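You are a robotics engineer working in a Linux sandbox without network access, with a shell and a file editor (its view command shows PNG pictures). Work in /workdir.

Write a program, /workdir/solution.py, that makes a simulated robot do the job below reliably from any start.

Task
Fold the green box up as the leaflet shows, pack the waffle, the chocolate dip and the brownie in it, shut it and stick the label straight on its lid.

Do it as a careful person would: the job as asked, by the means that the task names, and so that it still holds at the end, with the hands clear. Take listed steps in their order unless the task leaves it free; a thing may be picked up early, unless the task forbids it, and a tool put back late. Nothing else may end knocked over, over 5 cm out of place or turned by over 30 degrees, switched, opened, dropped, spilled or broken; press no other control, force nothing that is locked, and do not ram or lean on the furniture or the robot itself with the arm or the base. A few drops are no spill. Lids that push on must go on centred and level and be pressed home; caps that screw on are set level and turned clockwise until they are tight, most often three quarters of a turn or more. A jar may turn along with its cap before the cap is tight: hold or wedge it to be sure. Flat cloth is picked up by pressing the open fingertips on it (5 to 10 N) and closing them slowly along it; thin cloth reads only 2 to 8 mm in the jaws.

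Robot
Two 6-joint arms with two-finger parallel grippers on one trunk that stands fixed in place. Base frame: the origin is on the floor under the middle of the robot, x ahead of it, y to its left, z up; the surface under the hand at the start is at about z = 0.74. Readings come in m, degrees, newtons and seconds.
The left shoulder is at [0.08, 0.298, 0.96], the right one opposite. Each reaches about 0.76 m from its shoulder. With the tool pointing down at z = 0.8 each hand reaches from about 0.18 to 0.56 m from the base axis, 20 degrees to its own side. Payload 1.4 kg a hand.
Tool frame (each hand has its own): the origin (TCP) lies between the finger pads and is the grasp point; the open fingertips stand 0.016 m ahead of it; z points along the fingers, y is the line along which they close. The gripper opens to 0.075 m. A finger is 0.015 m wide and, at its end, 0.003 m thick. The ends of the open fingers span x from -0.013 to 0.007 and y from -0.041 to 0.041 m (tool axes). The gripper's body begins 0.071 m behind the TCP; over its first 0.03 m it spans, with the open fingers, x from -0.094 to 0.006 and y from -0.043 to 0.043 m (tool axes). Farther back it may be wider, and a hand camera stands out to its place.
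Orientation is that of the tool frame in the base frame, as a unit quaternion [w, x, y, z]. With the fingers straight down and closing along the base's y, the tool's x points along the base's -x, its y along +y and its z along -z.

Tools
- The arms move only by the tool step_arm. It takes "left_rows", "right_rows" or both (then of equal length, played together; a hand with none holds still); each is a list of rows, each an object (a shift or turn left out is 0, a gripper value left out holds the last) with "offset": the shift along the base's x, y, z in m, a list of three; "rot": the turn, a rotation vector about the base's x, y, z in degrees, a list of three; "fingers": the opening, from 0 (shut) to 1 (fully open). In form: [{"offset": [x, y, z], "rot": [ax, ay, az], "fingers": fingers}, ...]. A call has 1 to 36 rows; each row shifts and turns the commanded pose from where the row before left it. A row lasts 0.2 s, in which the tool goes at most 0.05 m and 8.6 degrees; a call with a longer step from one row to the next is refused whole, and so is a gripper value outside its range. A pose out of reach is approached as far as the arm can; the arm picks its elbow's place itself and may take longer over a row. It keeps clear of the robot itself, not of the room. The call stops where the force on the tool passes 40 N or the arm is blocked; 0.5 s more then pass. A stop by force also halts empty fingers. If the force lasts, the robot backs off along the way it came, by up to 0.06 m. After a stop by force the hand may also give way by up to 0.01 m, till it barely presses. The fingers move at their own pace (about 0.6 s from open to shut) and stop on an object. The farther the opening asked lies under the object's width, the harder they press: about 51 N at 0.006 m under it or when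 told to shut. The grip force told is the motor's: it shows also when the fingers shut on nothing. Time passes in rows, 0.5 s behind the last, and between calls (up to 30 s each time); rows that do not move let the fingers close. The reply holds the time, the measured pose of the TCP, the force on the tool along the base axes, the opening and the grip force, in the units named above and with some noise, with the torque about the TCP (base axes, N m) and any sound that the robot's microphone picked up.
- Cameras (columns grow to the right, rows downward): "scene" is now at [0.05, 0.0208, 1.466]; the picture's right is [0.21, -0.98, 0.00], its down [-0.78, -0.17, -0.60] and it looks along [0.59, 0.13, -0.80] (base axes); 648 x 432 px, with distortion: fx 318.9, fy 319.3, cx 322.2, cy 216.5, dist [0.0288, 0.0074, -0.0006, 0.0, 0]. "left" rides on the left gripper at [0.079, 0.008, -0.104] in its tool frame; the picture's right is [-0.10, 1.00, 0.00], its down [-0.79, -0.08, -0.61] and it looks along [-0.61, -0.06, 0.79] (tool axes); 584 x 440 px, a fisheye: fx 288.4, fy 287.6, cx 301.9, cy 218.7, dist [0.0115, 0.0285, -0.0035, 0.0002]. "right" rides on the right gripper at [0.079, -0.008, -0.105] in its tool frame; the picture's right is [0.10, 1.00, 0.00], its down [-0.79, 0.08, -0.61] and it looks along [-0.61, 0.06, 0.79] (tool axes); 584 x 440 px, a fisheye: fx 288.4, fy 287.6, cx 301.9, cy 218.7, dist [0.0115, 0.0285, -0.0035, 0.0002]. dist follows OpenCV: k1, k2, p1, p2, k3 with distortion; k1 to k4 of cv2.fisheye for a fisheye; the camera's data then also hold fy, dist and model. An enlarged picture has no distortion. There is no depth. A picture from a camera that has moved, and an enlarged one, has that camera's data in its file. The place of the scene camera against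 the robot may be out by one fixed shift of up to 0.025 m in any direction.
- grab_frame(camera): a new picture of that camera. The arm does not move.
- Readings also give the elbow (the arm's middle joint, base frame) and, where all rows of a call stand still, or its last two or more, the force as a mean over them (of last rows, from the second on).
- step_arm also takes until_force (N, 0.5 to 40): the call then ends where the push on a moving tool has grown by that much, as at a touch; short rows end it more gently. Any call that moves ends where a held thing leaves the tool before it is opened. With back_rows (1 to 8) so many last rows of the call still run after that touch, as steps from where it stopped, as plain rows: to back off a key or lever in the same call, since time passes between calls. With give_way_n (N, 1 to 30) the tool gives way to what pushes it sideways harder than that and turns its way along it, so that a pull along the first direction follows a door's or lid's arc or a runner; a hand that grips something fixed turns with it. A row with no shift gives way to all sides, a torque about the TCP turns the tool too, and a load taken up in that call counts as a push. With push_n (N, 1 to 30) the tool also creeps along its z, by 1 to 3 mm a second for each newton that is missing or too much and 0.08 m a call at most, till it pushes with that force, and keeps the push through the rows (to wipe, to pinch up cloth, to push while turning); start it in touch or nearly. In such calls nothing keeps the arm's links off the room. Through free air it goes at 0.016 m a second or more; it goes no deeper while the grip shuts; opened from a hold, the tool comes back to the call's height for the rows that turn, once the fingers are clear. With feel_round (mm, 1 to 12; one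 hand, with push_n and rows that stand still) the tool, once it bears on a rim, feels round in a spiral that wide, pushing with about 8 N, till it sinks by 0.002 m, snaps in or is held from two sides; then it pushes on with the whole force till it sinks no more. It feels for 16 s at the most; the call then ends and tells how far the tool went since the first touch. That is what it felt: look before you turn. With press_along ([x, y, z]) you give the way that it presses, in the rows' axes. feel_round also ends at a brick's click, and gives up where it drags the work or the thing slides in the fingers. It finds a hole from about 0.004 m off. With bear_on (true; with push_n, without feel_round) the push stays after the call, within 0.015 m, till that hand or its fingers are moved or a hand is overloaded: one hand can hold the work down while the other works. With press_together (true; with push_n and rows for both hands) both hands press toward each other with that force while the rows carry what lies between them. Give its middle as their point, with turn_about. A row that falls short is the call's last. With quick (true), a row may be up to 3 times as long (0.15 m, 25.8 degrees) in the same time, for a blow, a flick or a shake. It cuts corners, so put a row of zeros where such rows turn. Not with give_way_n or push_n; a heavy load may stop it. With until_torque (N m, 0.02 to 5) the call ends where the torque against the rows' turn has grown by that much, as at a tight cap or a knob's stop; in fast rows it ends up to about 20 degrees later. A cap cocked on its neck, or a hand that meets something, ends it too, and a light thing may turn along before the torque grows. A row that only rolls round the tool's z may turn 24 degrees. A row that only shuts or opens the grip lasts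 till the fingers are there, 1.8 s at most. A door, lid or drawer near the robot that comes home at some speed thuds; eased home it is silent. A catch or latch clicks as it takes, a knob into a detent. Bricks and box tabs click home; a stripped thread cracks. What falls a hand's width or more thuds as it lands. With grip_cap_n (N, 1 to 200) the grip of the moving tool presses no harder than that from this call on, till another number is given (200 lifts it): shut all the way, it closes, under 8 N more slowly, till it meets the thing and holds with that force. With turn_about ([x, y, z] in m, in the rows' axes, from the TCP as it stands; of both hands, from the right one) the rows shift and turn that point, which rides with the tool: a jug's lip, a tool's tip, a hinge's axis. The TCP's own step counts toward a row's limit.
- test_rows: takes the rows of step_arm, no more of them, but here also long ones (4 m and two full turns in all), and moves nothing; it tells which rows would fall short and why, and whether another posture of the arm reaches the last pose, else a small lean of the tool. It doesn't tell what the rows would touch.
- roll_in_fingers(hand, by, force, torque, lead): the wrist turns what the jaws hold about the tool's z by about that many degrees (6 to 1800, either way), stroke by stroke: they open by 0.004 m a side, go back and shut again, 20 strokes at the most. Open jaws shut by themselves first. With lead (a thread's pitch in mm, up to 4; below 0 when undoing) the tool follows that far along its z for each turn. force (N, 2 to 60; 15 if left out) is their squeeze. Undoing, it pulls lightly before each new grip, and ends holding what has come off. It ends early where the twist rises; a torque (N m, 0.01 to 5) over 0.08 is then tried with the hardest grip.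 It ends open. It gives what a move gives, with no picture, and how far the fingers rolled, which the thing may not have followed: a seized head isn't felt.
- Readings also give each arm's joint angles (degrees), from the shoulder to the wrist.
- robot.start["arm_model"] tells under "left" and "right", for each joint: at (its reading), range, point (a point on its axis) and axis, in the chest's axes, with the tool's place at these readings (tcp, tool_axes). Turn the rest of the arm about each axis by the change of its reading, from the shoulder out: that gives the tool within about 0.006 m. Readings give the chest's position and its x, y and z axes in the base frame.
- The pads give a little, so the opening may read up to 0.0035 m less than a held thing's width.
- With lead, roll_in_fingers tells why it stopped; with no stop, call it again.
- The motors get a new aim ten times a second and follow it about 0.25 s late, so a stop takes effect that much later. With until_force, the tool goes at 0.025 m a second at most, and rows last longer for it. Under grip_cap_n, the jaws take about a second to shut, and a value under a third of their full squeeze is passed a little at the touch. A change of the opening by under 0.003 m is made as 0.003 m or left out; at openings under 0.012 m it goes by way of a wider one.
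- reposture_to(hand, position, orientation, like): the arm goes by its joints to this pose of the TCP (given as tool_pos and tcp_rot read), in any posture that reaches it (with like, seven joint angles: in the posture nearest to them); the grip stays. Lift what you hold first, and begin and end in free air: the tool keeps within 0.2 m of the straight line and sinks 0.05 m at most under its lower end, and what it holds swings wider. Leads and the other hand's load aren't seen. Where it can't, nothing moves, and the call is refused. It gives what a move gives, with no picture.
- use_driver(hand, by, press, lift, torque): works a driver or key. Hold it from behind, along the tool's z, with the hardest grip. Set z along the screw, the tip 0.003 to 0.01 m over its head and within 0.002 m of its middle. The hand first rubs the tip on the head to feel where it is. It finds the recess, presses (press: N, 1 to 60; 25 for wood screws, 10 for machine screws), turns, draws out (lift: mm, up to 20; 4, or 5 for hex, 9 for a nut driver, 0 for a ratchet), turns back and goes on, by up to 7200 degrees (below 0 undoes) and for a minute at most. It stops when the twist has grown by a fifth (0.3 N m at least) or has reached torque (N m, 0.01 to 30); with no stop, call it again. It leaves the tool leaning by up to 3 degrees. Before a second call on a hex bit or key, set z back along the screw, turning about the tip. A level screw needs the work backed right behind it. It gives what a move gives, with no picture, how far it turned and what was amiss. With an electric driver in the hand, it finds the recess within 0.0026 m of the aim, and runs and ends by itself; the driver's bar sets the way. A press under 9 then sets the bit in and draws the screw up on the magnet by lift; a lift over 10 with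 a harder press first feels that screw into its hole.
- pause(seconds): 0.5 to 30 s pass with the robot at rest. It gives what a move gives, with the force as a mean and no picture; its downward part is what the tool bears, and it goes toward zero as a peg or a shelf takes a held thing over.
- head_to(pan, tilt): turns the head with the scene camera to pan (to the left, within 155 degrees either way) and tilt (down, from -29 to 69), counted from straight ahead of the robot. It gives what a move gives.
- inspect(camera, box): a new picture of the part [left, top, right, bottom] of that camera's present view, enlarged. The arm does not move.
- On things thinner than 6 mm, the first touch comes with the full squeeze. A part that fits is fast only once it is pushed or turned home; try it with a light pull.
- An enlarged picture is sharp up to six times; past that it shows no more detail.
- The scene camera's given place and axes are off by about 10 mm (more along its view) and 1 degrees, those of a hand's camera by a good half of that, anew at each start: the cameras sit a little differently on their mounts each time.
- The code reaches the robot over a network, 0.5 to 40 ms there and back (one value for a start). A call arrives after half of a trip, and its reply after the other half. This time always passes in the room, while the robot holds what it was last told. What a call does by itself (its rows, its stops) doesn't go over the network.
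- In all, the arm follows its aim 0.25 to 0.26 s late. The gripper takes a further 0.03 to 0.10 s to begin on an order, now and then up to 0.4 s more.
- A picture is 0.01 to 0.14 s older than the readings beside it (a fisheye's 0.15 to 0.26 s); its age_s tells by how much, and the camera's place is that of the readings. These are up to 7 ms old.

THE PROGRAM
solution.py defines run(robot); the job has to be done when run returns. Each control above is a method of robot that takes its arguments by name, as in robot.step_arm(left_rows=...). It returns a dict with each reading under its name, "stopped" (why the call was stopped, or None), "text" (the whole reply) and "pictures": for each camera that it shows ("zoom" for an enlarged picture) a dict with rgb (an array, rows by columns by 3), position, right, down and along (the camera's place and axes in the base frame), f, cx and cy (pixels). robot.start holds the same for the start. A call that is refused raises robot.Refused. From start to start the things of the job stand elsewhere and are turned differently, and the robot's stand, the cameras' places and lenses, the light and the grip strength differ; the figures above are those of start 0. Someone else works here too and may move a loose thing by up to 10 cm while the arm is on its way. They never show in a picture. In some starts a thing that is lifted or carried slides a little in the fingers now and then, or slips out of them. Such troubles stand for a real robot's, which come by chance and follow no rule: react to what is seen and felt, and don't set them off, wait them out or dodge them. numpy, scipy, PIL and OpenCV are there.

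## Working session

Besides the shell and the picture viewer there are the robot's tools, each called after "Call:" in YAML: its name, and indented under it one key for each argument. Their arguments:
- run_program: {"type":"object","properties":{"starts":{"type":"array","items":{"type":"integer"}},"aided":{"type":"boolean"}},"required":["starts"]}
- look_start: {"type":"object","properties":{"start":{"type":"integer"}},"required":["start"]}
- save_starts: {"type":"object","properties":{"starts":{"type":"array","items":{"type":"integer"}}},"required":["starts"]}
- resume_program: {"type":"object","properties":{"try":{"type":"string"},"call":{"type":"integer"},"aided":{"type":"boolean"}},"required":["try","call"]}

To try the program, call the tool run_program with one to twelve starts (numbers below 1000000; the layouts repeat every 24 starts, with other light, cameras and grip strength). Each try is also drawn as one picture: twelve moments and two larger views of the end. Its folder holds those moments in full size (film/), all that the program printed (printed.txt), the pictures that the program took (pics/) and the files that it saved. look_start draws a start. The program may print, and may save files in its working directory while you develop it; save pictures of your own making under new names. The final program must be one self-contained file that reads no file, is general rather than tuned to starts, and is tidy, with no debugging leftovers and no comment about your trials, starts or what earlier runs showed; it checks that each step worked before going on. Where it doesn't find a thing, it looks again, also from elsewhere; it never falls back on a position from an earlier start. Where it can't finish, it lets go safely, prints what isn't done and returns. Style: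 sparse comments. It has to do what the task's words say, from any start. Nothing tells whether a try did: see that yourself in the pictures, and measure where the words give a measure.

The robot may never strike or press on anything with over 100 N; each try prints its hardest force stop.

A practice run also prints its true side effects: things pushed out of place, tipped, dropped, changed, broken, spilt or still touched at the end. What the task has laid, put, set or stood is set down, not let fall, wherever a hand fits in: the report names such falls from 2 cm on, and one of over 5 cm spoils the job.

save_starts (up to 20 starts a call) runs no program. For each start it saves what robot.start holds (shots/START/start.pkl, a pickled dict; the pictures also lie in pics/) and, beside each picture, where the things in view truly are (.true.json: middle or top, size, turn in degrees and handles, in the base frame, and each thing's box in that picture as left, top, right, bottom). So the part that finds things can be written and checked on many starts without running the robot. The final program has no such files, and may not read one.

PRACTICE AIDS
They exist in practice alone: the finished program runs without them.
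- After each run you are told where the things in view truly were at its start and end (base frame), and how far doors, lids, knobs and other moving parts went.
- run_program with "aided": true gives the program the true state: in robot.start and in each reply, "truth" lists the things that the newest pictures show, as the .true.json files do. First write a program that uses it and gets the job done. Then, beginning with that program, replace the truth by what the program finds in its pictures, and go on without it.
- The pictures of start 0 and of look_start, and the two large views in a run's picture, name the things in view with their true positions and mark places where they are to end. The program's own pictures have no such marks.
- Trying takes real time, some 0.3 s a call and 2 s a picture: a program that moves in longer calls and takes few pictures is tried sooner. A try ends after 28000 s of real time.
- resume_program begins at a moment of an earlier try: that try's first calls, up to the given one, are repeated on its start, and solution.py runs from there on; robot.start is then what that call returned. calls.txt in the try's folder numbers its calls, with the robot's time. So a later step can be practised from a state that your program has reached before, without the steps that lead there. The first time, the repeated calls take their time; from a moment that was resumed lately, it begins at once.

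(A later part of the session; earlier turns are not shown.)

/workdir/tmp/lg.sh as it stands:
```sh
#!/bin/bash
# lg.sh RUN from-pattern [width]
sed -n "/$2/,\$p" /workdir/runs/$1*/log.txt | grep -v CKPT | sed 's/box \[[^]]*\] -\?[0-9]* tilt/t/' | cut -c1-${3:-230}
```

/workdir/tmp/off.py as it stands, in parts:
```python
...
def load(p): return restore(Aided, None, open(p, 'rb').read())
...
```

```bash
cd /workdir && for d in runs/086_start* runs/087_start*; do n=$(basename $d); l=$(grep -m1 "handed" $d/log.txt | sed 's/box \(\[[^]]*\]\) \(-\?[0-9]*\) tilt/\1 \2 t/; s/ \(F\|B\|feL\|beL\|oL\|tL\|iL\|feR\|beR\|oR\|tR\|iR\|wL\|wR\)=[0-9-]*//g' | cut -c1-170); k=$(sed -n '/== shut_lid/,/handed/p' $d/log.txt | grep -c "TEXT right"); [ -n "$l" ] && echo "$n j4:$k $l"; done; echo; for s in 88 89 104; do tmp/lg.sh 087_start$s "== shut_lid" 200 | sed 's/ \(F\|B\|feL\|beL\|oL\|tL\|iL\|feR\|beR\|oR\|tR\|iR\)=\(8[7-9]\|9[0-3]\)//g' | grep -v TEXT | sed -n '2,20p'; echo; done
```

```text
086_start76 j4:0 [682] handed [0.43, 0.027, 0.741] -92 t 0 | lid=4 tuck=88 r tip [ 20.8  40.1 188.7] err [ 0.8 -4.  -0.3] F [-1. -0.  4.] g0.2 w62
086_start77 j4:0 [640] handed [0.442, 0.016, 0.741] -93 t 0 | lid=6 tuck=93 r tip [ 21.1  28.7 177.9] err [  1.1 -10.9 -10.3] F [ 0. -4.  3.] g0.4 w62
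086_start83 j4:1 [577] handed [0.461, 0.017, 0.741] -93 t 0 | lid=4 tuck=89 r tip [ 23.3  35.1 186.7] err [ 3.3 -9.  -2.3] F [-1.  0.  3.] g0.6 w62
086_start84 j4:0 [657] handed [0.439, 0.023, 0.741] -93 t 0 | lid=6 tuck=88 r tip [ 19.9  33.3 186.9] err [-0.1 -6.9 -1.5] F [-1. -1.  4.] g0.2 w62
086_start86 j4:0 [581] handed [0.439, 0.029, 0.742] -91 t 0 | lid=1 tuck=1 r tip [ 20.4  45.9 185.8] err [ 0.4  0.8 -3.3] F [-1. -1.  6.] g0.1 w62
086_start87 j4:0 [641] handed [0.449, 0.021, 0.741] -90 t 0 | lid=5 tuck=83 r tip [ 20.4  35.8 188.5] err [ 0.4 -4.   0.2] F [ 0. -0.  3.] g0.1 w62
087_start104 j4:0 [663] handed [0.437, 0.024, 0.741] -91 t 0 | lid=8 tuck=85 r tip [ 22.   31.3 187.7] err [ 2.  -4.5  0.2] F [-1. -1.  4.] g0.2 w62
087_start107 j4:6 [637] handed [0.459, 0.028, 0.742] -90 t 0 | lid=1 tuck=52 r tip [ 18.2  32.5 187.5] err [ -1.8 -11.4  -1.5] F [ 2. -4.  4.] g0.1 w62
087_start88 j4:0 [721] handed [0.439, 0.025, 0.741] -89 t 0 | lid=3 tuck=86 r tip [ 23.8  36.5 186.8] err [ 3.8 -5.8 -1.9] F [-1.  0.  4.] g0.2 w62
087_start89 j4:0 [665] handed [0.454, 0.019, 0.741] -90 t 0 | lid=8 tuck=84 r tip [ 21.1  27.1 184.6] err [ 1.1 -7.5 -2.6] F [ 0. -1.  4.] g0.2 w62
087_start90 j4:0 [723] handed [0.45, 0.024, 0.741] -88 t 0 | lid=6 tuck=85 r tip [ 22.5  33.9 185.7] err [ 2.5 -7.  -2.7] F [-1. -1.  4.] g0.2 w62
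087_start93 j4:7 [692] handed [0.439, 0.012, 0.745] -88 t 3 | lid=-2 tuck=66 r tip [ 16.5  36.3 188. ] err [-3.5 -8.8 -1.2] F [ 1. -4.  5.] g0.1 w62
087_start94 j4:0 [621] handed [0.451, 0.024, 0.741] -90 t 0 | lid=7 tuck=94 r tip [ 21.1  31.4 175.9] err [  1.1 -12.1 -12.9] F [ 0. -1.  4.] g0.3 w62
087_start95 j4:0 [818] handed [0.451, 0.027, 0.741] -90 t 0 | lid=4 tuck=88 r tip [ 21.9  36.8 187.3] err [ 1.9 -6.9 -1.6] F [-0.  0.  4.] g0.6 w62
087_start96 j4:0 [613] handed [0.444, 0.016, 0.741] -91 t 0 | lid=7 tuck=86 r tip [ 20.   31.6 189.2] err [ 0.  -7.1  1.1] F [-0. -2.  3.] g0.4 w62

[709] pinched t 0 | lid=1 tuck=1 wL=86 iR=94 wR=88 l tip [-50.   58.9 226. ] err [-0.   0.5  1.6] F [ 1. -1.  0.] g32.5 w2
[711] swung t 0 | lid=-1 tuck=88 wL=86 iR=94 wR=88 l tip [-52.6  19.5 190.3] err [-2.6 -2.4 -1.5] F [-0. -0.  6.] g31.7 w2
[714] route right via 1 spare 4 least 4
[721] handed t 0 | lid=3 tuck=86 tL=86 wL=86 tR=86 wR=88 r tip [ 23.8  36.5 186.8] err [ 3.8 -5.8 -1.9] F [-1.  0.  4.] g0.2 w62
[725] clasped [-1.5  2.  -3.9] t 0 | lid=1 tuck=96 tL=86 wL=86 tR=86 wR=88 r tip [ 19.6  46.4 180.9] err [-0.4  3.6  3.2] F [ 3. -4.  1.] g0.2 w62
[726] clasped [-1.5  2.  -3.9] t 0 | lid=1 tuck=110 tL=86 wL=86 tR=86 wR=88 r tip [ 19.4  44.3 167.2] err [-0.6  4.4 -0.3] F [-1.  5.  3.] g0.2 w55
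[728] clasped [-1.5  1.4 -4. ] t 0 | lid=3 tuck=113 tL=86 wL=86 tR=86 wR=88 r tip [ 18.8  41.8 165.4] err [-1.2  3.4  0.9] F [-1.  5.  4.] g0.4 w44
[729] clasped [-1.5  1.4 -4. ] t 0 | lid=5 tuck=116 tL=86 wL=86 tR=86 wR=88 r tip [ 18.5  42.7 166.3] err [-1.5  1.1  3.6] F [ 3. -7.  0.] g2.4 w35
[731] lid 15 t 0 | lid=18 tuck=128 wL=86 tR=86 wR=88 r tip [ 22.1  17.2 148.5] err [ 2.1 -4.8 -7.7] F [-3.  4.  4.] g2.0 w32
[732] lid 30 t 0 | lid=35 tuck=128 wL=87 tR=86 wR=88 r tip [ 25.4  -8.4 130.9] err [  5.4  -8.9 -12.2] F [-2.  2.  4.] g3.3 w33
[733] lid 45 t 0 | lid=50 tuck=128 wL=88 tR=86 wR=88 r tip [ 26.6 -24.5 112.8] err [  6.6  -7.8 -11.9] F [-1. -0.  3.] g3.2 w33
[734] lid 64 t 0 | lid=69 tuck=128 tR=86 wR=89 r tip [ 26.7 -33.8  83.8] err [  6.7  -2.9 -12.3] F [1. 0. 3.] g2.6 w33
[735] roll 69 t 0 | lid=68 tuck=104 wL=89 tR=86 wR=89 r tip [ 20.7 -40.4  87.9] err [ 0.7  1.5 -1.5] F [-1.  1. -1.] g1.0 w40
[736] roll 72 t 0 | lid=73 tuck=102 wL=89 tR=86 wR=89 r tip [ 21.9 -51.1  82.6] err [ 1.9 -0.7 -5.6] F [-0.  1.  0.] g1.1 w47
[737] roll 77 t 0 | lid=79 tuck=99 tR=86 wR=89 r tip [ 24.3 -54.1  80.4] err [ 4.3  3.7 -8.2] F [ 2. -2.  2.] g0.9 w50
[738] roll 88 t 0 | lid=91 tuck=88 tR=86 wR=89 r tip [ 25.9 -56.7  63.7] err [ 5.9 -1.  -9.4] F [ 0. -2.  4.] g0.0 w40
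[742] look lid tuck [450, 31] -89  lid=93 tuck=113 wL=88 wR=91  459/72 
[745] pressed t 0 | lid=91 tuck=88 tR=86 wR=89 r tip [ 34.3 -38.   60.9] err [ 4.3 -1.3 -7.1] F [ 1.  0. 12.] g36.2 w0
[749] look lid tuck [450, 30] -89  lid=93 tuck=113 wL=88 wR=91  451/103 

[654] pinched t 0 | lid=4 tuck=1 wL=86 wR=88 l tip [-50.3  48.1 222.8] err [-0.3 -2.2 -1.2] F [0. 6. 1.] g34.7 w2
[656] swung t 0 | lid=4 tuck=82 wL=86 wR=88 l tip [-52.   11.4 185.4] err [-2.  -4.1 -4.2] F [-0.  0.  6.] g35.3 w2
[659] route right via 5 spare 1 least 14
[665] handed t 0 | lid=8 tuck=84 tL=79 wL=86 wR=88 r tip [ 21.1  27.1 184.6] err [ 1.1 -7.5 -2.6] F [ 0. -1.  4.] g0.2 w62
[669] clasped [-0.6  2.1 -4. ] t 0 | lid=4 tuck=102 tL=79 wL=86 wR=88 r tip [ 21.5  35.7 174.2] err [ 1.5 -0.2 -2.1] F [ 2. -3.  1.] g0.3 w62
[671] clasped [-0.6  1.5 -3.8] t 0 | lid=6 tuck=110 tL=79 wL=86 wR=88 r tip [ 21.   36.7 164. ] err [ 1.   3.2 -2. ] F [-1.  3.  2.] g0.2 w55
[672] clasped [-0.6  1.5 -3.8] t 0 | lid=7 tuck=112 tL=79 wL=86 wR=88 r tip [ 21.2  35.2 163.6] err [1.2 2.8 0.8] F [-1.  4.  4.] g2.9 w44
[673] clasped [-0.6  1.5 -3.8] t 0 | lid=8 tuck=116 tL=79 wL=86 wR=88 r tip [ 21.   37.5 163.8] err [1.  1.9 2.6] F [ 2. -5.  2.] g2.7 w34
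[675] lid 15 t 0 | lid=23 tuck=116 wL=86 wR=88 r tip [ 22.6  13.3 150.7] err [ 2.6 -8.8 -5.6] F [-1.  2.  6.] g3.1 w34
[676] lid 30 t 0 | lid=49 tuck=105 wL=88 wR=88 r tip [ 26.4 -20.8 122.4] err [  6.4 -21.4 -20.6] F [-2.  2.  3.] g2.3 w34
[677] lid 45 t 0 | lid=58 tuck=103 wL=88 wR=88 r tip [ 28.  -31.  106.8] err [  8.  -14.3 -17.9] F [ 0. -1.  4.] g1.5 w34
[678] lid 64 t 0 | lid=70 tuck=104 wL=89 wR=89 r tip [ 26.3 -36.   84.9] err [  6.3  -5.1 -11.2] F [ 0. -0.  2.] g0.1 w34
[679] roll 69 t 0 | lid=66 tuck=105 wL=89 wR=89 r tip [ 22.8 -38.   93.4] err [2.8 3.9 3.9] F [-1.  2. -1.] g0.8 w40
[680] roll 72 t 0 | lid=75 tuck=101 wL=89 wR=89 r tip [ 25.1 -53.9  82.2] err [ 5.1 -3.5 -6. ] F [-1.  1. -0.] g0.3 w46
[681] roll 77 t 0 | lid=81 tuck=97 wR=89 r tip [ 29.1 -62.2  78.6] err [  9.1  -4.4 -10. ] F [ 1. -3.  2.] g1.2 w49
[682] roll 88 t 0 | lid=91 tuck=88 wR=89 r tip [ 29.7 -61.8  63.2] err [ 9.7 -6.1 -9.9] F [ 1. -4.  5.] g0.1 w40
[686] look lid tuck [449, 16] -90  lid=93 tuck=113 wL=88 wR=91  433/121 
[692] pressed t 0 | lid=91 tuck=88 wR=89 r tip [ 36.8 -42.5  59.2] err [ 6.8 -5.8 -8.8] F [-1.  1. 14.] g43.5 w0
[696] look lid tuck [449, 16] -90  lid=93 tuck=113 wL=87 wR=91  427/126 

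[649] pinched t 0 | lid=3 wL=91 wR=86 l tip [-50.4  49.9 220.1] err [-0.4 -1.9 -4. ] F [-0.  3. -0.] g32.0 w2
[651] swung t 0 | lid=6 tuck=79 wL=91 wR=86 l tip [-50.6  11.9 187.5] err [-0.6 -4.9 -2.5] F [ 1. -0.  4.] g32.2 w2
[663] handed t 0 | lid=8 tuck=85 tL=82 wL=91 wR=86 r tip [ 22.   31.3 187.7] err [ 2.  -4.5  0.2] F [-1. -1.  4.] g0.2 w62
[668] clasped [-1.2  1.8 -3.8] t 0 | lid=7 tuck=107 tL=82 wL=91 wR=86 r tip [ 23.2  36.3 173.4] err [ 3.2 -0.7 -3.1] F [ 1. -1.  2.] g0.1 w62
[669] clasped [-1.2  1.8 -3.8] t 0 | lid=6 tuck=116 tL=82 wL=91 wR=86 r tip [ 22.1  36.5 167.6] err [2.1 2.  1.4] F [-1.  4.  4.] g0.0 w55
[670] clasped [-1.2  1.8 -3.8] t 0 | lid=4 tuck=122 tL=82 wL=91 wR=86 r tip [ 21.7  36.4 165. ] err [1.7 3.1 1.9] F [-0.  3.  4.] g0.2 w44
[671] clasped [-1.2  1.8 -3.8] t 0 | lid=4 tuck=127 tL=82 wL=91 wR=86 r tip [ 20.2  39.8 164.8] err [0.2 3.2 3.3] F [ 3. -5.  3.] g1.3 w34
[673] lid 15 t 0 | lid=16 tuck=135 wL=91 wR=86 r tip [ 21.9  19.1 148.4] err [ 1.9 -2.9 -7.8] F [-2.  4.  4.] g1.5 w34
[674] lid 30 t 0 | lid=33 tuck=134 wL=91 wR=87 r tip [ 23.8  -5.2 134.1] err [ 3.8 -5.8 -8.9] F [-1.  2.  4.] g2.4 w34
[675] lid 45 t 0 | lid=49 tuck=134 wR=88 r tip [ 25.3 -22.1 114.8] err [ 5.3 -5.4 -9.9] F [-0. -1.  5.] g2.8 w34
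[676] lid 64 t 0 | lid=69 tuck=135 wR=89 r tip [ 26.4 -32.1  87.8] err [ 6.4 -1.2 -8.3] F [-0.  1.  3.] g2.2 w34
[677] roll 69 t 0 | lid=73 tuck=115 wR=89 r tip [ 21.1 -41.8  85.1] err [ 1.1  0.1 -4.3] F [-1.  1.  0.] g2.8 w38
[678] roll 72 t 0 | lid=70 tuck=103 wR=89 r tip [ 19.2 -44.1  89.7] err [-0.8  6.4  1.5] F [-2.  1.  0.] g0.9 w46
[679] roll 77 t 0 | lid=80 tuck=98 wR=89 r tip [ 23.7 -51.2  81.8] err [ 3.7  6.5 -6.7] F [ 0. -1.  3.] g0.8 w49
[680] roll 88 t 0 | lid=91 tuck=88 wR=89 r tip [ 25.8 -55.6  68.7] err [ 5.8  0.1 -4.4] F [ 3. -4.  8.] g0.1 w40
[684] look lid tuck [432, 22] -93  lid=93 tuck=112 wL=92 wR=89  446/106 
[687] pressed t 0 | lid=91 tuck=88 wR=89 r tip [ 33.2 -38.8  64.8] err [ 3.2 -2.1 -3.2] F [-0.  1. 13.] g40.1 w0
[691] look lid tuck [432, 22] -93  lid=93 tuck=112 wL=92 wR=89  442/101 
[691] == stick_label cpu 76
```

```bash
cd /workdir && cat src/20_arm.py
```

```text
# ---------------------------------------------------------------- arms

class Trouble(Exception):
    pass


class Stopped(Trouble):
    pass


FRICTION = np.radians([0.15, 1.1, 0.85, 0.6, 0.65, 0.55])
PLAY = np.radians([-0.12, -0.06, 0.02, -0.05, -0.14, -0.2])
SAG = np.radians([0.0, 0.04, 0.05, 0.5, 0.1, 0.04])
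SOFTNESS = 1 / np.array([80.0, 80.0, 80.0, 10.5, 10.5, 10.5])
OPEN = 0.075
TIP = np.array([0.0, 0.0, 0.016])
PALM = np.array([0.0, 0.0, -0.071])
HAND = np.array([(x, y * s, z) for s in (-1, 1) for x, y, z in (
    (0, 40, 16), (7, 58, -60), (-94, 43, -71), (-94, 43, -101), (94, 22, -92), (94, 22, -120))]) / 1000
FINGER = np.array([(x, y, 16 - b) for b in range(0, 88, 4) for x in np.linspace(7, -8 - b, 6) for y in (0, 3 + b / 4)]) / 1000
# Balls that stand for the hand: place in the tool frame, then the radius kept from the trunk and from the other arm.
BALLS = np.array([(0, 0, 0, -58, 17), (3, 38, 12, -54, 5), (3, -38, 12, -54, 5), (-45, 0, -86, 1, 15),
                  (-85, 35, -86, -31, 16), (-85, -35, -86, -31, 16), (0, 35, -86, -33, 8), (0, -35, -86, -33, 8),
                  (79, 0, -104, -39, 14), (-44, 0, -140, -35, 31), (40, 0, -120, -53, 10),
                  (0, 0, 0, -25, 34), (0, 0, 0, -19, 46), (0, 0, 0, -5, 51)]) / 1000


# Balls that enclose the hand: place in the tool frame and radius.
HULL = np.array([(x, y, -90, 23) for x in (-74, -44, -14) for y in (-24, 24)]
                + [(-44, 0, -128, 36), (-44, 0, -165, 36), (79, 0, -106, 23), (40, 0, -120, 14)]
                + [(x, y * s, z, r) for s in (-1, 1) for x, y, z, r in ((0, 30, 6, 12), (-8, 30, -22, 15), (-14, 30, -50, 18), (-46, 30, -56, 16))]) / 1000


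def beyond(a, b):
    return np.hypot(np.maximum(a, 0), np.maximum(b, 0)) + np.minimum(np.maximum(a, b), 0)


class Arm:
    """One arm: what it was told, where its motors are, and where the tool then truly is."""

    def __init__(self, start, hand):
        self.hand = hand
        self.side = -1 if hand == "left" else 1
        self.chain = Chain(start, hand)
        self.told = read_pose(start, hand)
        self.q = read_joints(start, hand)
        self.aim = self.q.copy()
        self.way = np.zeros(6)
        self.trim = np.zeros(6)
        self.load = np.zeros(3)
        self.contact = TIP
        self.cargo = np.zeros((0, 3))
        self.strain = np.zeros(6)
        self.offsets = np.zeros(6)
        self.base = np.eye(4)
        self.mount = inv(self.told) @ View(start["pictures"][hand]).T
        self.goal = self.true_pose(self.q)
        self.read(start)

    def read(self, reply):
        self.q = self.chain.ik(read_pose(reply, self.hand), read_joints(reply, self.hand))[0]
        self.force = np.array(reply[self.hand + "_wrist_force"], float)
        self.width, self.squeeze = reply[self.hand + "_grip_width"], reply[self.hand + "_grasp_force"]

    def gravity(self, q):
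        T, P, A = self.chain.frames(q)
        links = [((P[1] + P[2]) / 2, 1.5), ((P[2] + P[3]) / 2, 1.0), ((P[3] + P[4]) / 2, 0.45),
                 ((P[4] + P[5]) / 2, 0.4), (apply(T, [-0.04, 0, -0.09]), 0.75)]
        places = np.array([p for p, _ in links])
        weights = 9.81 * np.array([m for _, m in links])
        torque = np.zeros(6)
        for i in range(1, 6):
            lever = weights[i - 1:] @ (places[i - 1:] - P[i])
            torque[i] = A[i, 1] * lever[0] - A[i, 0] * lever[1]
        return torque

    def flex(self, q, way):
        return SAG * (self.gravity(q) - self.strain) + PLAY * way

    def true_pose(self, q):
        return self.base @ self.chain.fk(q + self.offsets + self.flex(q, self.way))

    @property
    def T(self):
        return self.true_pose(self.q)

    @property
    def lag(self):
        return apply(self.goal, TIP) - apply(self.T, TIP)

    def solve(self, T, q):
        """Motor angles that put the tool at T, and by how much they miss it."""
        goal = inv(self.base) @ T
        for _ in range(2):
            shift = self.offsets + SAG * self.gravity(q)
            q, miss = self.chain.ik(goal, q + shift, (-0.06, -0.06))
            q = q - shift
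        over = np.maximum(self.chain.low + 0.02 - q, q - self.chain.high + 0.02).max()
        return np.clip(q, self.chain.low, self.chain.high), max(miss, 0.15 * over)

    def command(self):
        q = self.aim + (FRICTION - PLAY) * self.way + self.trim + (SOFTNESS + SAG) * self.strain
        return self.chain.fk(np.clip(q, self.chain.low, self.chain.high))

    def step_to(self, T, load, ease=2.0):
        """The command that brings the tool to T and has it push there with the force `load`."""
        q, miss = self.solve(T, self.aim)
        if miss > 0.001:
            q = self.nearest(T, self.aim, 0.35)
            d, a = gap(self.true_pose(q), T)
            if d > 0.012 or a > 20:
                raise Trouble("a place is out of the %s arm's reach" % self.hand)
        strain = self.chain.jacobian(q)[1].T @ np.r_[load, np.cross(T[:3, :3] @ self.contact, load)]
        change = q - self.aim + 0.5 * SOFTNESS * (strain - self.strain)
        self.way = np.clip(self.way + np.clip(change / np.radians(0.1), -ease, ease), -1, 1)
        self.trim *= np.exp(-np.abs(q - self.aim) / np.radians(8))
        self.aim, self.goal, self.load, self.strain = q, T, load, strain
        return self.command()

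    def correct(self):
        """Shift the command so that joints stuck short of their aim get there."""
        error = self.aim - PLAY * self.way + SAG * self.strain - self.q
        off = np.abs(error) > np.radians([0.08, 0.08, 0.08, 0.2, 0.2, 0.4])
        turning = off & (error * self.way < 0.5 * np.abs(error))
        self.trim = np.clip(self.trim + np.where(off, error, 0) * np.where(turning, 0.0, 1.0), -0.03, 0.03)
        self.trim = np.where(turning, 0.5 * self.trim - 0.15 * FRICTION * np.sign(error), self.trim)
        self.way = np.where(off, np.sign(error), self.way)
        return self.command()

    def eased(self, T, axis, elbow=50):
        """T, leaned about this axis through the fingertips as far as it takes to keep the elbow bent."""
        tip, start = apply(T, TIP), np.r_[self.aim[0], 0.9, 1.3, 0.7, self.aim[4:]]
        for lean in range(0, 40, 2):
            leaned = hinge(tip, axis, np.radians(lean)) @ T
            q, miss = self.solve(leaned, start)
            if miss < 0.001 and q[2] > np.radians(elbow):
                break
        return leaned

    def nearest(self, T, q, shy=1.0):
        """Motor angles well inside their ranges that bring the tool to T's place, turned as nearly like it as can be."""
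        margin = shy * np.radians([[3, 3, 22, 4, 4, 3], [3, 3, 4, 4, 4, 3]])
        shift = self.offsets + SAG * self.gravity(q)
        return self.chain.ik(inv(self.base) @ T, q + shift, margin, 0.03)[0] - shift

    def route(self, stops):
        """Joint angles along straight lines through free air, bent where the joints can't follow them."""
        path, A = [self.aim], self.goal
        for B in stops:
            last, turns = self.nearest(B, self.posture(B)), path[-1:]
            for T in line(A, B, 0.04, 7.0):
                turns.append(self.nearest(T, turns[-1]))
            if np.abs(turns[-1] - last).max() > 0.2 or np.abs(np.diff(turns, axis=0)).max() > 0.35:
                turns = np.linspace(path[-1], last, int(np.abs(last - path[-1]).max() / 0.1) + 2)
            path += list(turns[1:])
            A = self.true_pose(path[-1])
        return path[1:]

    def posture(self, T):
        """A first guess at the joints for T."""
        x, y, _ = T[:3, 3] - 0.15 * T[:3, 2] - self.chain.points[0]
        turn = np.arctan2(y, x)
        out, across = rz(np.degrees(turn))[:, :2].T @ T[:3, 2]
        q = np.r_[self.side * turn, 0.7, 1.5, 0.9 - np.arctan2(out, -T[2, 2]), np.arccos(self.side * across), 0]
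        R = self.chain.fk(q)[:3, :3].T @ T[:3, :3]
        q[5] = self.side * np.arctan2(R[1, 0], R[0, 0])
        return self.chain.ik(T, np.clip(q, self.chain.low, self.chain.high))[0]

    def balls(self, q):
        T, P, _ = self.chain.frames(q)
        return np.r_[apply(T, BALLS[:-3, :3]), P[3:5], [(3 * P[3] + P[2]) / 4]]

    def hull(self, q):
        """Centres and radii of balls that enclose the hand and the forearm."""
        T, P, A = self.chain.frames(q)
        arm = [P[4] - self.side * d * A[4] for d in (0, 0.025, 0.05)] + [P[3] + k * (P[2] - P[3]) for k in (0, 0.2, 0.4)]
        return np.r_[apply(T, HULL[:, :3]), arm, apply(T, self.cargo)], np.r_[HULL[:, 3], [0.036] * 3, [0.046] * 3, [0.012] * len(self.cargo)]

    def room(self, q, obstacles):
        centres, radii = self.hull(q)
        return obstacles.query(centres)[0] - radii

    def comfort(self, T, q=None):
        """Joints for T, and the least room (degrees or mm) to the joints' ends, the trunk and the table."""
        q, miss = self.solve(T, self.posture(T) if q is None else q)
        if miss > 0.001:
            return q, -10 - 1000 * miss
        x, y, z = self.balls(q).T
        trunk = np.minimum(beyond(x - 0.224, z - 0.911), beyond(np.hypot(x - 0.065, np.abs(y) - 0.3) - 0.118, z - 1.064))
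        joints = np.degrees(np.minimum(q - self.chain.low, self.chain.high - q)) - [0, 0, 25, 0, 12, 0]
        return q, min(joints.min(), 1000 * (trunk - BALLS[:, 3]).min() - 10, 1000 * (z[-3:].min() - TABLE) - 45,
                      1000 * (apply(T, HAND[np.abs(HAND[:, 2]) > 0.05])[:, 2].min() - TABLE) - 3)

    def restart(self, reply):
        """After a stop the robot aims at where the arm is."""
        self.told, self.aim = read_pose(reply, self.hand), self.q.copy()
        self.way, self.trim, self.strain, self.load = np.zeros(6), np.zeros(6), np.zeros(6), np.zeros(3)
        self.goal = self.T

    def reaches(self, poses, q=None):
        q = self.aim if q is None else q
        for T in poses:
            q, miss = self.solve(T, q)
            if miss > 0.001:
                return None
        return q


def line(A, B, step=0.03, turn=6.0):
    d, a = gap(A, B)
    n = int(max(1, np.ceil(d / step), np.ceil(a / turn)))
    return [blend(A, B, (i + 1) / n) for i in range(n)]


def through(A, poses, step=0.03, turn=6.0):
    path = []
    for B in poses:
        path += line(A, B, step, turn)
        A = B
    return path


def ramp(points, steps):
    """These tuples of numbers joined up, with no change larger than `steps`; the first is left out."""
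    return [p for a, b in zip(points, points[1:]) for p in np.linspace(a, b, int(np.abs(np.subtract(b, a) / steps).max()) + 2)[1:]]


def shifted(T, d):
    return pose(T[:3, 3] + d, T[:3, :3])


def raised(T, dz):
    return shifted(T, [0, 0, dz])


def lifted(T, clear):
    """T, raised till all of the hand is this high over the table."""
    return raised(T, max(0.0, TABLE + clear - apply(T, HAND)[:, 2].min()))


SHORTFALL = re.compile(r"(left|right) hand out of reach.*?\(row (\d+):.*?short by ([\d.]+) m and ([\d.]+) deg")


def as_row(A, B, fingers):
    row = {"offset": (B[:3, 3] - A[:3, 3]).tolist(), "rot": np.degrees(logm(B[:3, :3] @ A[:3, :3].T)).tolist()}
    return row if fingers is None else {**row, "fingers": float(fingers)}


class Rig:
    """The robot: plays paths of true tool poses on either or both arms."""

    def __init__(self, robot):
        self.robot = robot
        self.left, self.right = self.arms = [Arm(robot.start, hand) for hand in HANDS]
        self.reply = robot.start
        self.clicks = 0
        self.adrift = set()

    def other(self, arm):
        return self.right if arm is self.left else self.left

    def apart(self, joints):
        """The room between the two arms, with these joints for either."""
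        left, right = (arm.balls(joints.get(arm, arm.aim)) for arm in self.arms)
        return (np.linalg.norm(left[:, None] - right, axis=-1) - BALLS[:, 4, None] - BALLS[:, 4]).min()

    def take(self, reply):
        self.reply = reply
        self.clicks += sum(row.count("click") for row in reply["text"].splitlines() if row.startswith("heard"))
        for arm in self.arms:
            arm.read(reply)

    def send(self, commands, skips=8, **options):
        """commands: {arm: [(commanded pose, fingers), ...]}, all equally long. Rows that fall short are skipped."""
        tracks = {arm: [(arm.told, None)] for arm in commands}
        for stage in zip(*commands.values()):
            gaps = [gap(track[-1][0], T) for track, (T, _) in zip(tracks.values(), stage)]
            n = int(max(max(1, np.ceil(d / 0.049), np.ceil(a / 8.4)) for d, a in gaps))
            for track, (T, fingers) in zip(tracks.values(), stage):
                track += [(blend(track[-1][0], T, (i + 1) / n), fingers) for i in range(n)]
        total = len(track) - 1
        count = min(total, 36)
        self.take(self.robot.step_arm(**{arm.hand + "_rows": [as_row(A, *b) for (A, _), b in zip(track, track[1:count + 1])]
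                                         for arm, track in tracks.items()}, **options))
        if self.reply["stopped"]:
            self.adrift |= {*HANDS}
        if "left the tool" in (self.reply["stopped"] or "") and skips:
            row = min(int(re.search(r"row (\d+)", self.reply["stopped"] + " row 1")[1]), total)
            rest = {arm: tracks[arm][row:] if arm in tracks else [(arm.told, None)] * (total + 1 - row) for arm in self.arms}
            for arm in self.arms:
                arm.told = read_pose(self.reply, arm.hand)
            return self.send(rest, skips - 1, **options)
        if self.reply["stopped"]:
            why, holding = self.reply["stopped"], {arm: (arm.goal, 0.8 * arm.load) for arm in self.arms if arm not in commands}
            for arm in self.arms:
                arm.restart(self.reply)
            for arm, (T, load) in holding.items():
                if load.any():
                    self.play({arm: [T] * 3}, loads={arm: load})
            raise Stopped(why)
        short = {hand: (int(row), 1000 * float(d) + float(a)) for hand, row, d, a in SHORTFALL.findall(self.reply["text"])}
        self.adrift |= {*short}
        count = min([count] + [row for row, _ in short.values()])
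        for arm, track in tracks.items():
            before, arm.told = track[count - 1][0], track[count][0]
            if arm.hand in short:
                arm.told = blend(arm.told, before, min(1.0, short[arm.hand][1] / (gap(before, arm.told) @ np.array([1000, 1]) + 0.01)))
        if short and not skips:
            for arm in commands:
                arm.restart(self.reply)
                arm.told = tracks[arm][count - 1][0]
            raise Stopped("the arms can't follow a path")
        if count < total:
            self.send({arm: track[count + 1:] for arm, track in tracks.items()}, skips - bool(short), **options)

    def find_aim(self, arm):
        """After a stop the robot's aim is not quite known; it lies midway between where free swings from either side end."""
        ends = []
        self.adrift.discard(arm.hand)
        for way in (0.05, -0.05):
            self.send({arm: [(arm.chain.fk(arm.aim + way * k), None) for k in (1, 1, 0, 0)]})
            ends.append(arm.q)
        note("aim", arm.hand, 1000 * (arm.chain.fk(np.mean(ends, 0))[:3, 3] - arm.told[:3, 3]), gap(arm.chain.fk(np.mean(ends, 0)), arm.told)[1])
        arm.told, arm.way, arm.trim = arm.chain.fk(np.mean(ends, 0)), np.ones(6), np.zeros(6)

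    def play(self, paths, fingers=None, loads={}, ease=2.0, **options):
        """paths: {arm: [true poses]}, one pose a row; the shorter one waits at its end. Loads change evenly."""
        n = max(len(p) for p in paths.values())
        commands, before = {}, [dict(vars(arm)) for arm in self.arms]
        for arm in {*paths, *loads}:
            path = list(paths.get(arm, [arm.goal]))
            path += path[-1:] * (n - len(path))
            f = fingers.get(arm) if isinstance(fingers, dict) else fingers if arm in paths else None
            forces = np.linspace(arm.load, np.asarray(loads.get(arm, arm.load), float), n + 1)[1:]
            try:
                steps = [arm.step_to(T, load, ease) for T, load in zip(path, forces)]
            except Trouble:
                for each, state in zip(self.arms, before):
                    vars(each).update(state)
                raise
            commands[arm] = list(zip(steps, f if np.ndim(f) else [f] * n))
        self.send(commands, **options)

    def bear(self, loads, rows=4):
        self.play({arm: [arm.goal] * rows for arm in loads}, loads=loads)

    def settle(self, arms, tolerance=0.001, tries=4):
        for _ in range(tries):
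            late = [arm for arm in arms if gap(arm.T, arm.goal)[0] > tolerance]
            if not late:
                break
            self.send({arm: [(arm.correct(), None)] * 2 for arm in late})

    def insist(self, arm, tolerance, newtons, tries=6):
        """Pushes harder, up to this force, till the fingertips are at their goal; False if they don't get there."""
        for _ in range(tries):
            if np.linalg.norm(arm.lag) < tolerance:
                break
            J = arm.chain.jacobian(arm.q)[1][:3]
            load = arm.load + 0.6 * np.linalg.solve(J * SOFTNESS @ J.T, arm.lag)
            self.bear({arm: load * min(1.0, newtons / np.linalg.norm(load))}, 2)
        return np.linalg.norm(arm.lag) < tolerance

    def go(self, goals, fingers=None, step=0.035, turn=6.5, tolerance=None, **options):
        """goals: {arm: pose or list of poses}, joined by straight lines."""
        paths = {arm: through(arm.goal, g if isinstance(g, list) else [g], step, turn) for arm, g in goals.items()}
        self.play(paths, fingers, **options)
        if tolerance:
            self.settle(list(goals), tolerance)

    def grip(self, arm, fingers, **options):
        for _ in range(3):
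            before = arm.width
            self.send({arm: [(arm.told, fingers)] * 3}, **options)
            if abs(arm.width - before) < 0.002 or abs(arm.width - fingers * OPEN) < 0.004:
                break
```

```bash
cd /workdir && cat tmp/jt.py; python3 tmp/jt.py 087_start107 620 637 r | cut -c1-220; python3 tmp/jt.py 087_start89 657 665 r | cut -c1-220; python3 - <<'E'
import pickle
s=pickle.load(open('/workdir/shots/0/start.pkl','rb'))
for j in s['arm_model']['right']['joints'] if 'joints' in s['arm_model']['right'] else [s['arm_model']['right']]: print(str(j)[:200])
E
```

```text
exec(open('/workdir/tmp/off.py').read())
run,a,b,h=sys.argv[1],int(sys.argv[2]),int(sys.argv[3]),sys.argv[4]; d=glob.glob('runs/%s*'%run)[0]
j=load(d+'/ck_end.pkl'); M=pickle.load(open(d+'/moves.pkl','rb'))
np.set_printoptions(precision=2)
for m in M:
    if len(m)>8 and a<=m[8]<=b and m[0][0]==h:
        arm=j.left if m[0]=='left' else j.right
        q=arm.chain.ik(m[2],m[3])[0]
        nxt=next((x for x in M if x[8]>m[8] and x[0]==m[0]),None)
        c=arm.chain.ik(nxt[1],q)[0]
        print(m[8],'aim-q',np.degrees(m[6]-q),'cmd-q',np.degrees(c-q),'way',m[7], 'q',np.round(np.degrees(q),1))
print(np.degrees(arm.chain.low),np.degrees(arm.chain.high))
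620 aim-q [ 0.27  0.39 -0.73  0.71 -0.55  0.7 ] cmd-q [ 0.65  0.29 -2.98  1.13  1.47 -0.2 ] way [-1.   -1.   -1.   -1.    1.   -0.24] q [ 38.8  27.6 123.1 -10.5 112.9  29.6]
621 aim-q [ 0.24  0.41 -0.78  2.74  1.01  0.4 ] cmd-q [ 0.62  0.31 -3.03  3.15  3.04 -0.51] way [-1.   -1.   -1.   -1.    1.   -0.24] q [ 38.9  27.6 123.1 -12.6 111.4  29.9]
622 aim-q [-0.1   1.83 -1.77  5.37  2.8  -0.59] cmd-q [ 0.46  0.77 -1.58  6.18  4.36 -0.19] way [ 1. -1.  1.  1.  1.  1.] q [ 45.7   7.2 130.4  -0.1 113.4  36.6]
623 aim-q [ -2.93  -7.51  29.73 -21.65  -7.95 -19.74] cmd-q [ -0.03  -9.67  20.08 -11.4    2.52  -1.88] way [ 1.   -1.    1.   -1.    0.86  1.  ] q [ 31.5  52.8  17.9  84.5  67.3 -38. ]
624 aim-q [ -2.6   -7.37  28.81 -20.35  -6.51 -17.26] cmd-q [-0.01 -8.71 17.98 -9.56  2.92 -1.1 ] way [ 1.   -1.    1.   -1.    0.86  1.  ] q [ 31.2  52.7  18.8  83.2  65.9 -40.5]
625 aim-q [ -2.22  -7.12  28.12 -19.99  -5.15 -14.48] cmd-q [-0.   -7.63 16.19 -8.76  3.03 -0.31] way [ 1.   -1.    1.   -1.    0.86  1.  ] q [ 30.8  52.4  19.5  82.9  64.5 -43.3]
626 aim-q [ -1.84  -8.65  29.86 -21.64  -3.75 -12.03] cmd-q [ 0.04 -8.28 16.72 -9.85  3.29  0.29] way [ 1.   -1.    1.   -1.    0.86  1.  ] q [ 30.4  54.   17.7  84.5  63.1 -45.7]
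627 aim-q [ -1.08 -11.26  33.82 -22.35  -1.6   -8.11] cmd-q [ 0.16 -8.87 17.64 -9.03  3.28  0.64] way [ 1.   -1.    1.   -1.    0.86  1.  ] q [ 29.6  56.6  13.8  85.2  60.9 -49.7]
628 aim-q [ -0.52  -9.66  29.76 -20.15   0.7   -3.05] cmd-q [-0.15 -4.88 10.18 -5.17  2.63  0.87] way [ 1.   -1.    1.   -1.    0.86  1.  ] q [ 29.1  55.   17.8  83.   58.6 -54.7]
629 aim-q [-0.28 -3.82  4.89 -5.56  2.68  0.86] cmd-q [ 0.02 -4.98  5.72 -6.21  3.36  1.61] way [ 1.   -1.    1.   -1.    0.86  1.  ] q [ 28.8  49.1  42.7  68.4  56.7 -58.6]
630 aim-q [ 0.3  -2.37  2.44 -2.94  2.21  0.78] cmd-q [ 0.07 -5.25  4.99 -5.31  4.71  2.58] way [-1. -1.  1. -1.  1.  1.] q [ 28.3  47.7  45.2  65.8  57.1 -58.6]
631 aim-q [ 0.11 -2.14  1.97 -2.5   2.18  0.19] cmd-q [ 0.37 -5.01  4.52 -4.87  4.69  2.66] way [ 1. -1.  1. -1.  1.  1.] q [ 28.5  47.4  45.6  65.4  57.2 -58. ]
632 aim-q [-0.01 -1.66  0.94 -1.63  2.03 -0.24] cmd-q [ 0.49 -4.54  3.49 -4.    4.54  2.22] way [ 1. -1.  1. -1.  1.  1.] q [ 28.6  47.   46.7  64.5  57.3 -57.5]
633 aim-q [-0.06 -1.55  0.75 -1.52  1.97 -0.38] cmd-q [ 0.55 -4.43  3.3  -3.88  4.48  2.08] way [ 1. -1.  1. -1.  1.  1.] q [ 28.6  46.9  46.9  64.4  57.4 -57.4]
634 aim-q [-0.07 -1.45  2.55 -3.27  1.88 -0.43] cmd-q [ 0.54 -4.25  4.48 -5.06  4.39  2.04] way [ 1. -1.  1. -1.  1.  1.] q [ 28.7  46.4  48.6  62.9  57.5 -57.3]
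635 aim-q [-0.04 -1.39  1.7  -2.65  1.8  -0.16] cmd-q [ 0.57 -0.31  4.64 -1.23  5.53  2.4 ] way [1. 1. 1. 1. 1. 1.] q [ 28.6  46.4  49.5  62.3  57.6 -57.6]
[-148.  -88.    2.  -88.    2. -118.] [173. 118. 175.  88. 178. 118.]
657 aim-q [-0.05  0.05 -0.05 -0.27 -0.66 -0.13] cmd-q [ 0.22 -0.6  -1.2  -1.12  0.13  0.62] way [ 1. -1. -1. -1.  1.  1.] q [ 38.3  26.1 123.9  -7.6 114.9  30.1]
658 aim-q [-0.07  0.12  0.63 -0.22 -0.64 -0.08] cmd-q [ 0.2  -0.53 -0.52 -1.07  0.15  0.67] way [ 1. -1. -1. -1.  1.  1.] q [ 38.3  26.  123.2  -7.6 114.9  30. ]
659 aim-q [ 0.31  0.58 -0.29  2.38  0.34  0.69] cmd-q [ 0.58 -0.53  0.38  3.    1.13  1.44] way [ 1. -1.  1.  1.  1.  1.] q [ 44.9   7.1 129.7   5.5 117.9  35.5]
660 aim-q [ 0.32 -0.87  0.93 -1.27  0.19  0.14] cmd-q [ 0.59 -2.03  1.76 -1.92  0.98  0.89] way [ 1. -1.  1. -1.  1.  1.] q [ 29.4  37.2  62.2  56.3  62.4 -57.3]
661 aim-q [-0.11  0.61 -0.95  0.97 -0.05 -0.09] cmd-q [ 0.6  -1.48  0.8  -1.01  1.07  0.66] way [ 1. -1.  1. -1.  1.  1.] q [ 29.8  35.8  64.   54.   62.6 -57.1]
662 aim-q [-0.16  0.81 -0.39  0.02 -0.29 -0.2 ] cmd-q [ 0.35  1.07  1.11 -1.58  0.6  -0.01] way [ 0.28  1.    1.   -1.    0.7   0.26] q [ 29.8  35.9  65.9  52.3  62.8 -57. ]
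663 aim-q [-0.16  0.74 -0.44 -0.09 -0.47 -0.19] cmd-q [0.35 2.51 2.11 1.69 1.68 0.61] way [0.28 1.   1.   1.   1.   0.9 ] q [ 29.8  35.9  66.   52.4  63.  -57. ]
[-148.  -88.    2.  -88.    2. -118.] [173. 118. 175.  88. 178. 118.]
{'at': [-11.33, 7.91, 0.0, 103.26, 69.69, 90.58, -10.64], 'range': [[-148.0, 173.0], [-88.0, 118.0], [0.0, 0.0], [2.0, 175.0], [-88.0, 88.0], [2.0, 178.0], [-118.0, 118.0]], 'point': [[0.06, -0.3, -0.
```

```bash
cd /workdir && sed -n 95,180p src/10_model.py; grep -n "class Chain" -A60 src/00_head.py src/10_model.py | head -90
```

```text
    return P[inside(outline, P)]


FACES = {name: face_samples(panel[3]) for name, panel in PANELS.items()}


def box_points(B, angles):
    return np.concatenate([apply(T, FACES[name]) for name, T in panel_poses(B, angles).items()])


# ---------------------------------------------------------------- cameras

class View:
    """A picture with its camera; T maps camera axes (right, down, along) to the base frame."""

    def __init__(self, picture):
        self.rgb = np.asarray(picture["rgb"])
        R = np.array([picture["right"], picture["down"], picture["along"]], float).T
        self.T = pose(picture["position"], Rotation.from_matrix(R).as_matrix())
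        self.f = np.array([picture["f"], picture.get("fy", picture["f"])], float)
        self.c = np.array([picture["cx"], picture["cy"]], float)
        self.model = picture.get("model")
        self.dist = np.array(picture.get("dist", np.zeros(5)), float)
        self.size = np.array(self.rgb.shape[1::-1])
        smooth = cv2.GaussianBlur(self.rgb.astype(np.float32), (0, 0), 0.7)
        table = self.table_colour(smooth)
        self.grey = table.mean()
        balanced = smooth * self.grey / table
        r, g, b = np.moveaxis(np.where(smooth > 249, balanced.max(-1, keepdims=True), balanced), -1, 0)
        self.light = (r + g + b) / 3
        self.green = g - (r + b) / 2
        self.greenness = np.minimum(g - r, 1.6 * (g - b)) / (g + 12)
        self.warmth = np.minimum(r - b, 2.5 * (r - g)) / (r + b + 20)
        self.yellowness = (g - b) / (g + b + 10)

    def table_colour(self, rgb):
        """The table is plain grey, so it shows the camera's colour cast."""
        pixels = self.project(grid(np.arange(0.3, 0.8, 0.01), np.arange(-0.55, 0.55, 0.01)) + [0, 0, TABLE])
        x, y = pixels[self.within(pixels)].astype(int).T
        colours = np.r_[rgb[y, x], np.full((9, 3), 128, np.float32)]
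        r, g, b = colours.T
        return np.median(colours[(g >= 0.6 * np.percentile(g, 80)) & (g < 1.14 * np.maximum(r, b)) & (r < 1.6 * b)], 0)

    def project(self, P, T=None):
        T = self.T if T is None else T
        d = (np.asarray(P, float) - T[:3, 3]) @ T[:3, :3]
        k = self.dist
        if self.model == "fisheye":
            r = np.hypot(d[..., 0], d[..., 1]) + 1e-12
            t = np.minimum(np.arctan2(r, d[..., 2]), 1.7)
            m = d[..., :2] * (t * (1 + t**2 * (k[0] + t**2 * (k[1] + t**2 * (k[2] + t**2 * k[3])))) / r)[..., None]
        else:
            m = d[..., :2] / np.maximum(d[..., 2:], 1e-3)
            if self.model:
                x, y = m[..., 0], m[..., 1]
                r2 = np.minimum(x * x + y * y, 3.0)
                s = 1 + r2 * (k[0] + r2 * (k[1] + r2 * k[4]))
                m = np.stack([x * s + 2 * k[2] * x * y + k[3] * (r2 + 2 * x * x),
                              y * s + k[2] * (r2 + 2 * y * y) + 2 * k[3] * x * y], -1)
        return m * self.f + self.c

    def rays(self, pixels):
        m = ((np.asarray(pixels, float) - self.c) / self.f).reshape(-1, 1, 2)
        if self.model == "fisheye":
            m = cv2.fisheye.undistortPoints(m, np.eye(3), self.dist[:4])
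        elif self.model:
            m = cv2.undistortPoints(m, np.eye(3), self.dist)
        d = np.c_[m.reshape(-1, 2), np.ones(len(m))] @ self.T[:3, :3].T
        return d / np.linalg.norm(d, axis=1, keepdims=True)

    def on_plane(self, pixels, z):
        d = self.rays(pixels)
        return self.T[:3, 3] + d * ((z - self.T[2, 3]) / np.minimum(d[:, 2], -1e-3))[:, None]

    def within(self, pixels, border=3):
        ok = np.all((pixels > border) & (pixels < self.size - 1 - border), -1)
        if self.model == "fisheye":
            ok &= np.linalg.norm((pixels - self.c) / self.f, axis=-1) < 1.02
        return ok

    def sample(self, layer, pixels):
        return map_coordinates(layer, [pixels[..., 1], pixels[..., 0]], order=1, mode="nearest")


def nudge(T, x):
    return pose(T[:3, 3] + x[:3], expm(x[3:6]) @ T[:3, :3])
src/00_head.py:102:class Chain:
src/00_head.py-103-    """Kinematics of one arm, in the base frame."""
src/00_head.py-104-
src/00_head.py-105-    def __init__(self, start, hand):
src/00_head.py-106-        m = start["arm_model"][hand]
src/00_head.py-107-        chest = pose(start["chest position"], np.array(start["chest axes"], float).T)
src/00_head.py-108-        self.zero = np.radians(np.array(m["at"], float)[REAL_JOINTS])
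src/00_head.py-109-        self.low, self.high = np.radians(np.array(m["range"], float)[REAL_JOINTS]).T
src/00_head.py-110-        self.points = apply(chest, np.array(m["point"], float)[REAL_JOINTS])
src/00_head.py-111-        self.axes = np.array([chest[:3, :3] @ unit(a) for a in np.array(m["axis"], float)[REAL_JOINTS]])
src/00_head.py-112-        R = Rotation.from_matrix(np.array(m["tool_axes"], float).T).as_matrix()
src/00_head.py-113-        self.home = chest @ pose(m["tcp"], R)
src/00_head.py-114-
src/00_head.py-115-    def frames(self, q):
src/00_head.py-116-        T, points, axes = np.eye(4), np.zeros((6, 3)), np.zeros((6, 3))
src/00_head.py-117-        for i in range(6):
src/00_head.py-118-            points[i] = T[:3, :3] @ self.points[i] + T[:3, 3]
src/00_head.py-119-            axes[i] = T[:3, :3] @ self.axes[i]
src/00_head.py-120-            T = T @ hinge(self.points[i], self.axes[i], q[i] - self.zero[i])
src/00_head.py-121-        return T @ self.home, points, axes
src/00_head.py-122-
src/00_head.py-123-    def fk(self, q):
src/00_head.py-124-        return self.frames(q)[0]
src/00_head.py-125-
src/00_head.py-126-    def jacobian(self, q):
src/00_head.py-127-        T, points, axes = self.frames(q)
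src/00_head.py-128-        return T, np.vstack([np.cross(axes, T[:3, 3] - points).T, axes.T])
src/00_head.py-129-
src/00_head.py-130-    def ik(self, goal, q, margin=(0.0, 0.0), stiff=0.15):
src/00_head.py-131-        low, high = self.low + margin[0], self.high - margin[1]
src/00_head.py-132-        q = np.array(q, float)
src/00_head.py-133-        weight = np.array([1, 1, 1, stiff, stiff, stiff])
src/00_head.py-134-        for _ in range(40):
src/00_head.py-135-            T, J = self.jacobian(q)
src/00_head.py-136-            e = np.r_[goal[:3, 3] - T[:3, 3], logm(goal[:3, :3] @ T[:3, :3].T)] * weight
src/00_head.py-137-            J = J * weight[:, None]
src/00_head.py-138-            for _ in range(3):
src/00_head.py-139-                dq = np.linalg.solve(J.T @ J + 2e-5 * np.eye(6), J.T @ e)
src/00_head.py-140-                stuck = ((q <= low) & (dq < 0)) | ((q >= high) & (dq > 0))
src/00_head.py-141-                if not stuck.any():
src/00_head.py-142-                    break
src/00_head.py-143-                J[:, stuck] = 0
src/00_head.py-144-            before, q = q, np.clip(q + dq * min(1.0, 0.35 / (np.abs(dq).max() + 1e-9)), low, high)
src/00_head.py-145-            if np.abs(q - before).max() < 5e-5:
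src/00_head.py-146-                break
src/00_head.py-147-        return q, np.abs(e).max()
```

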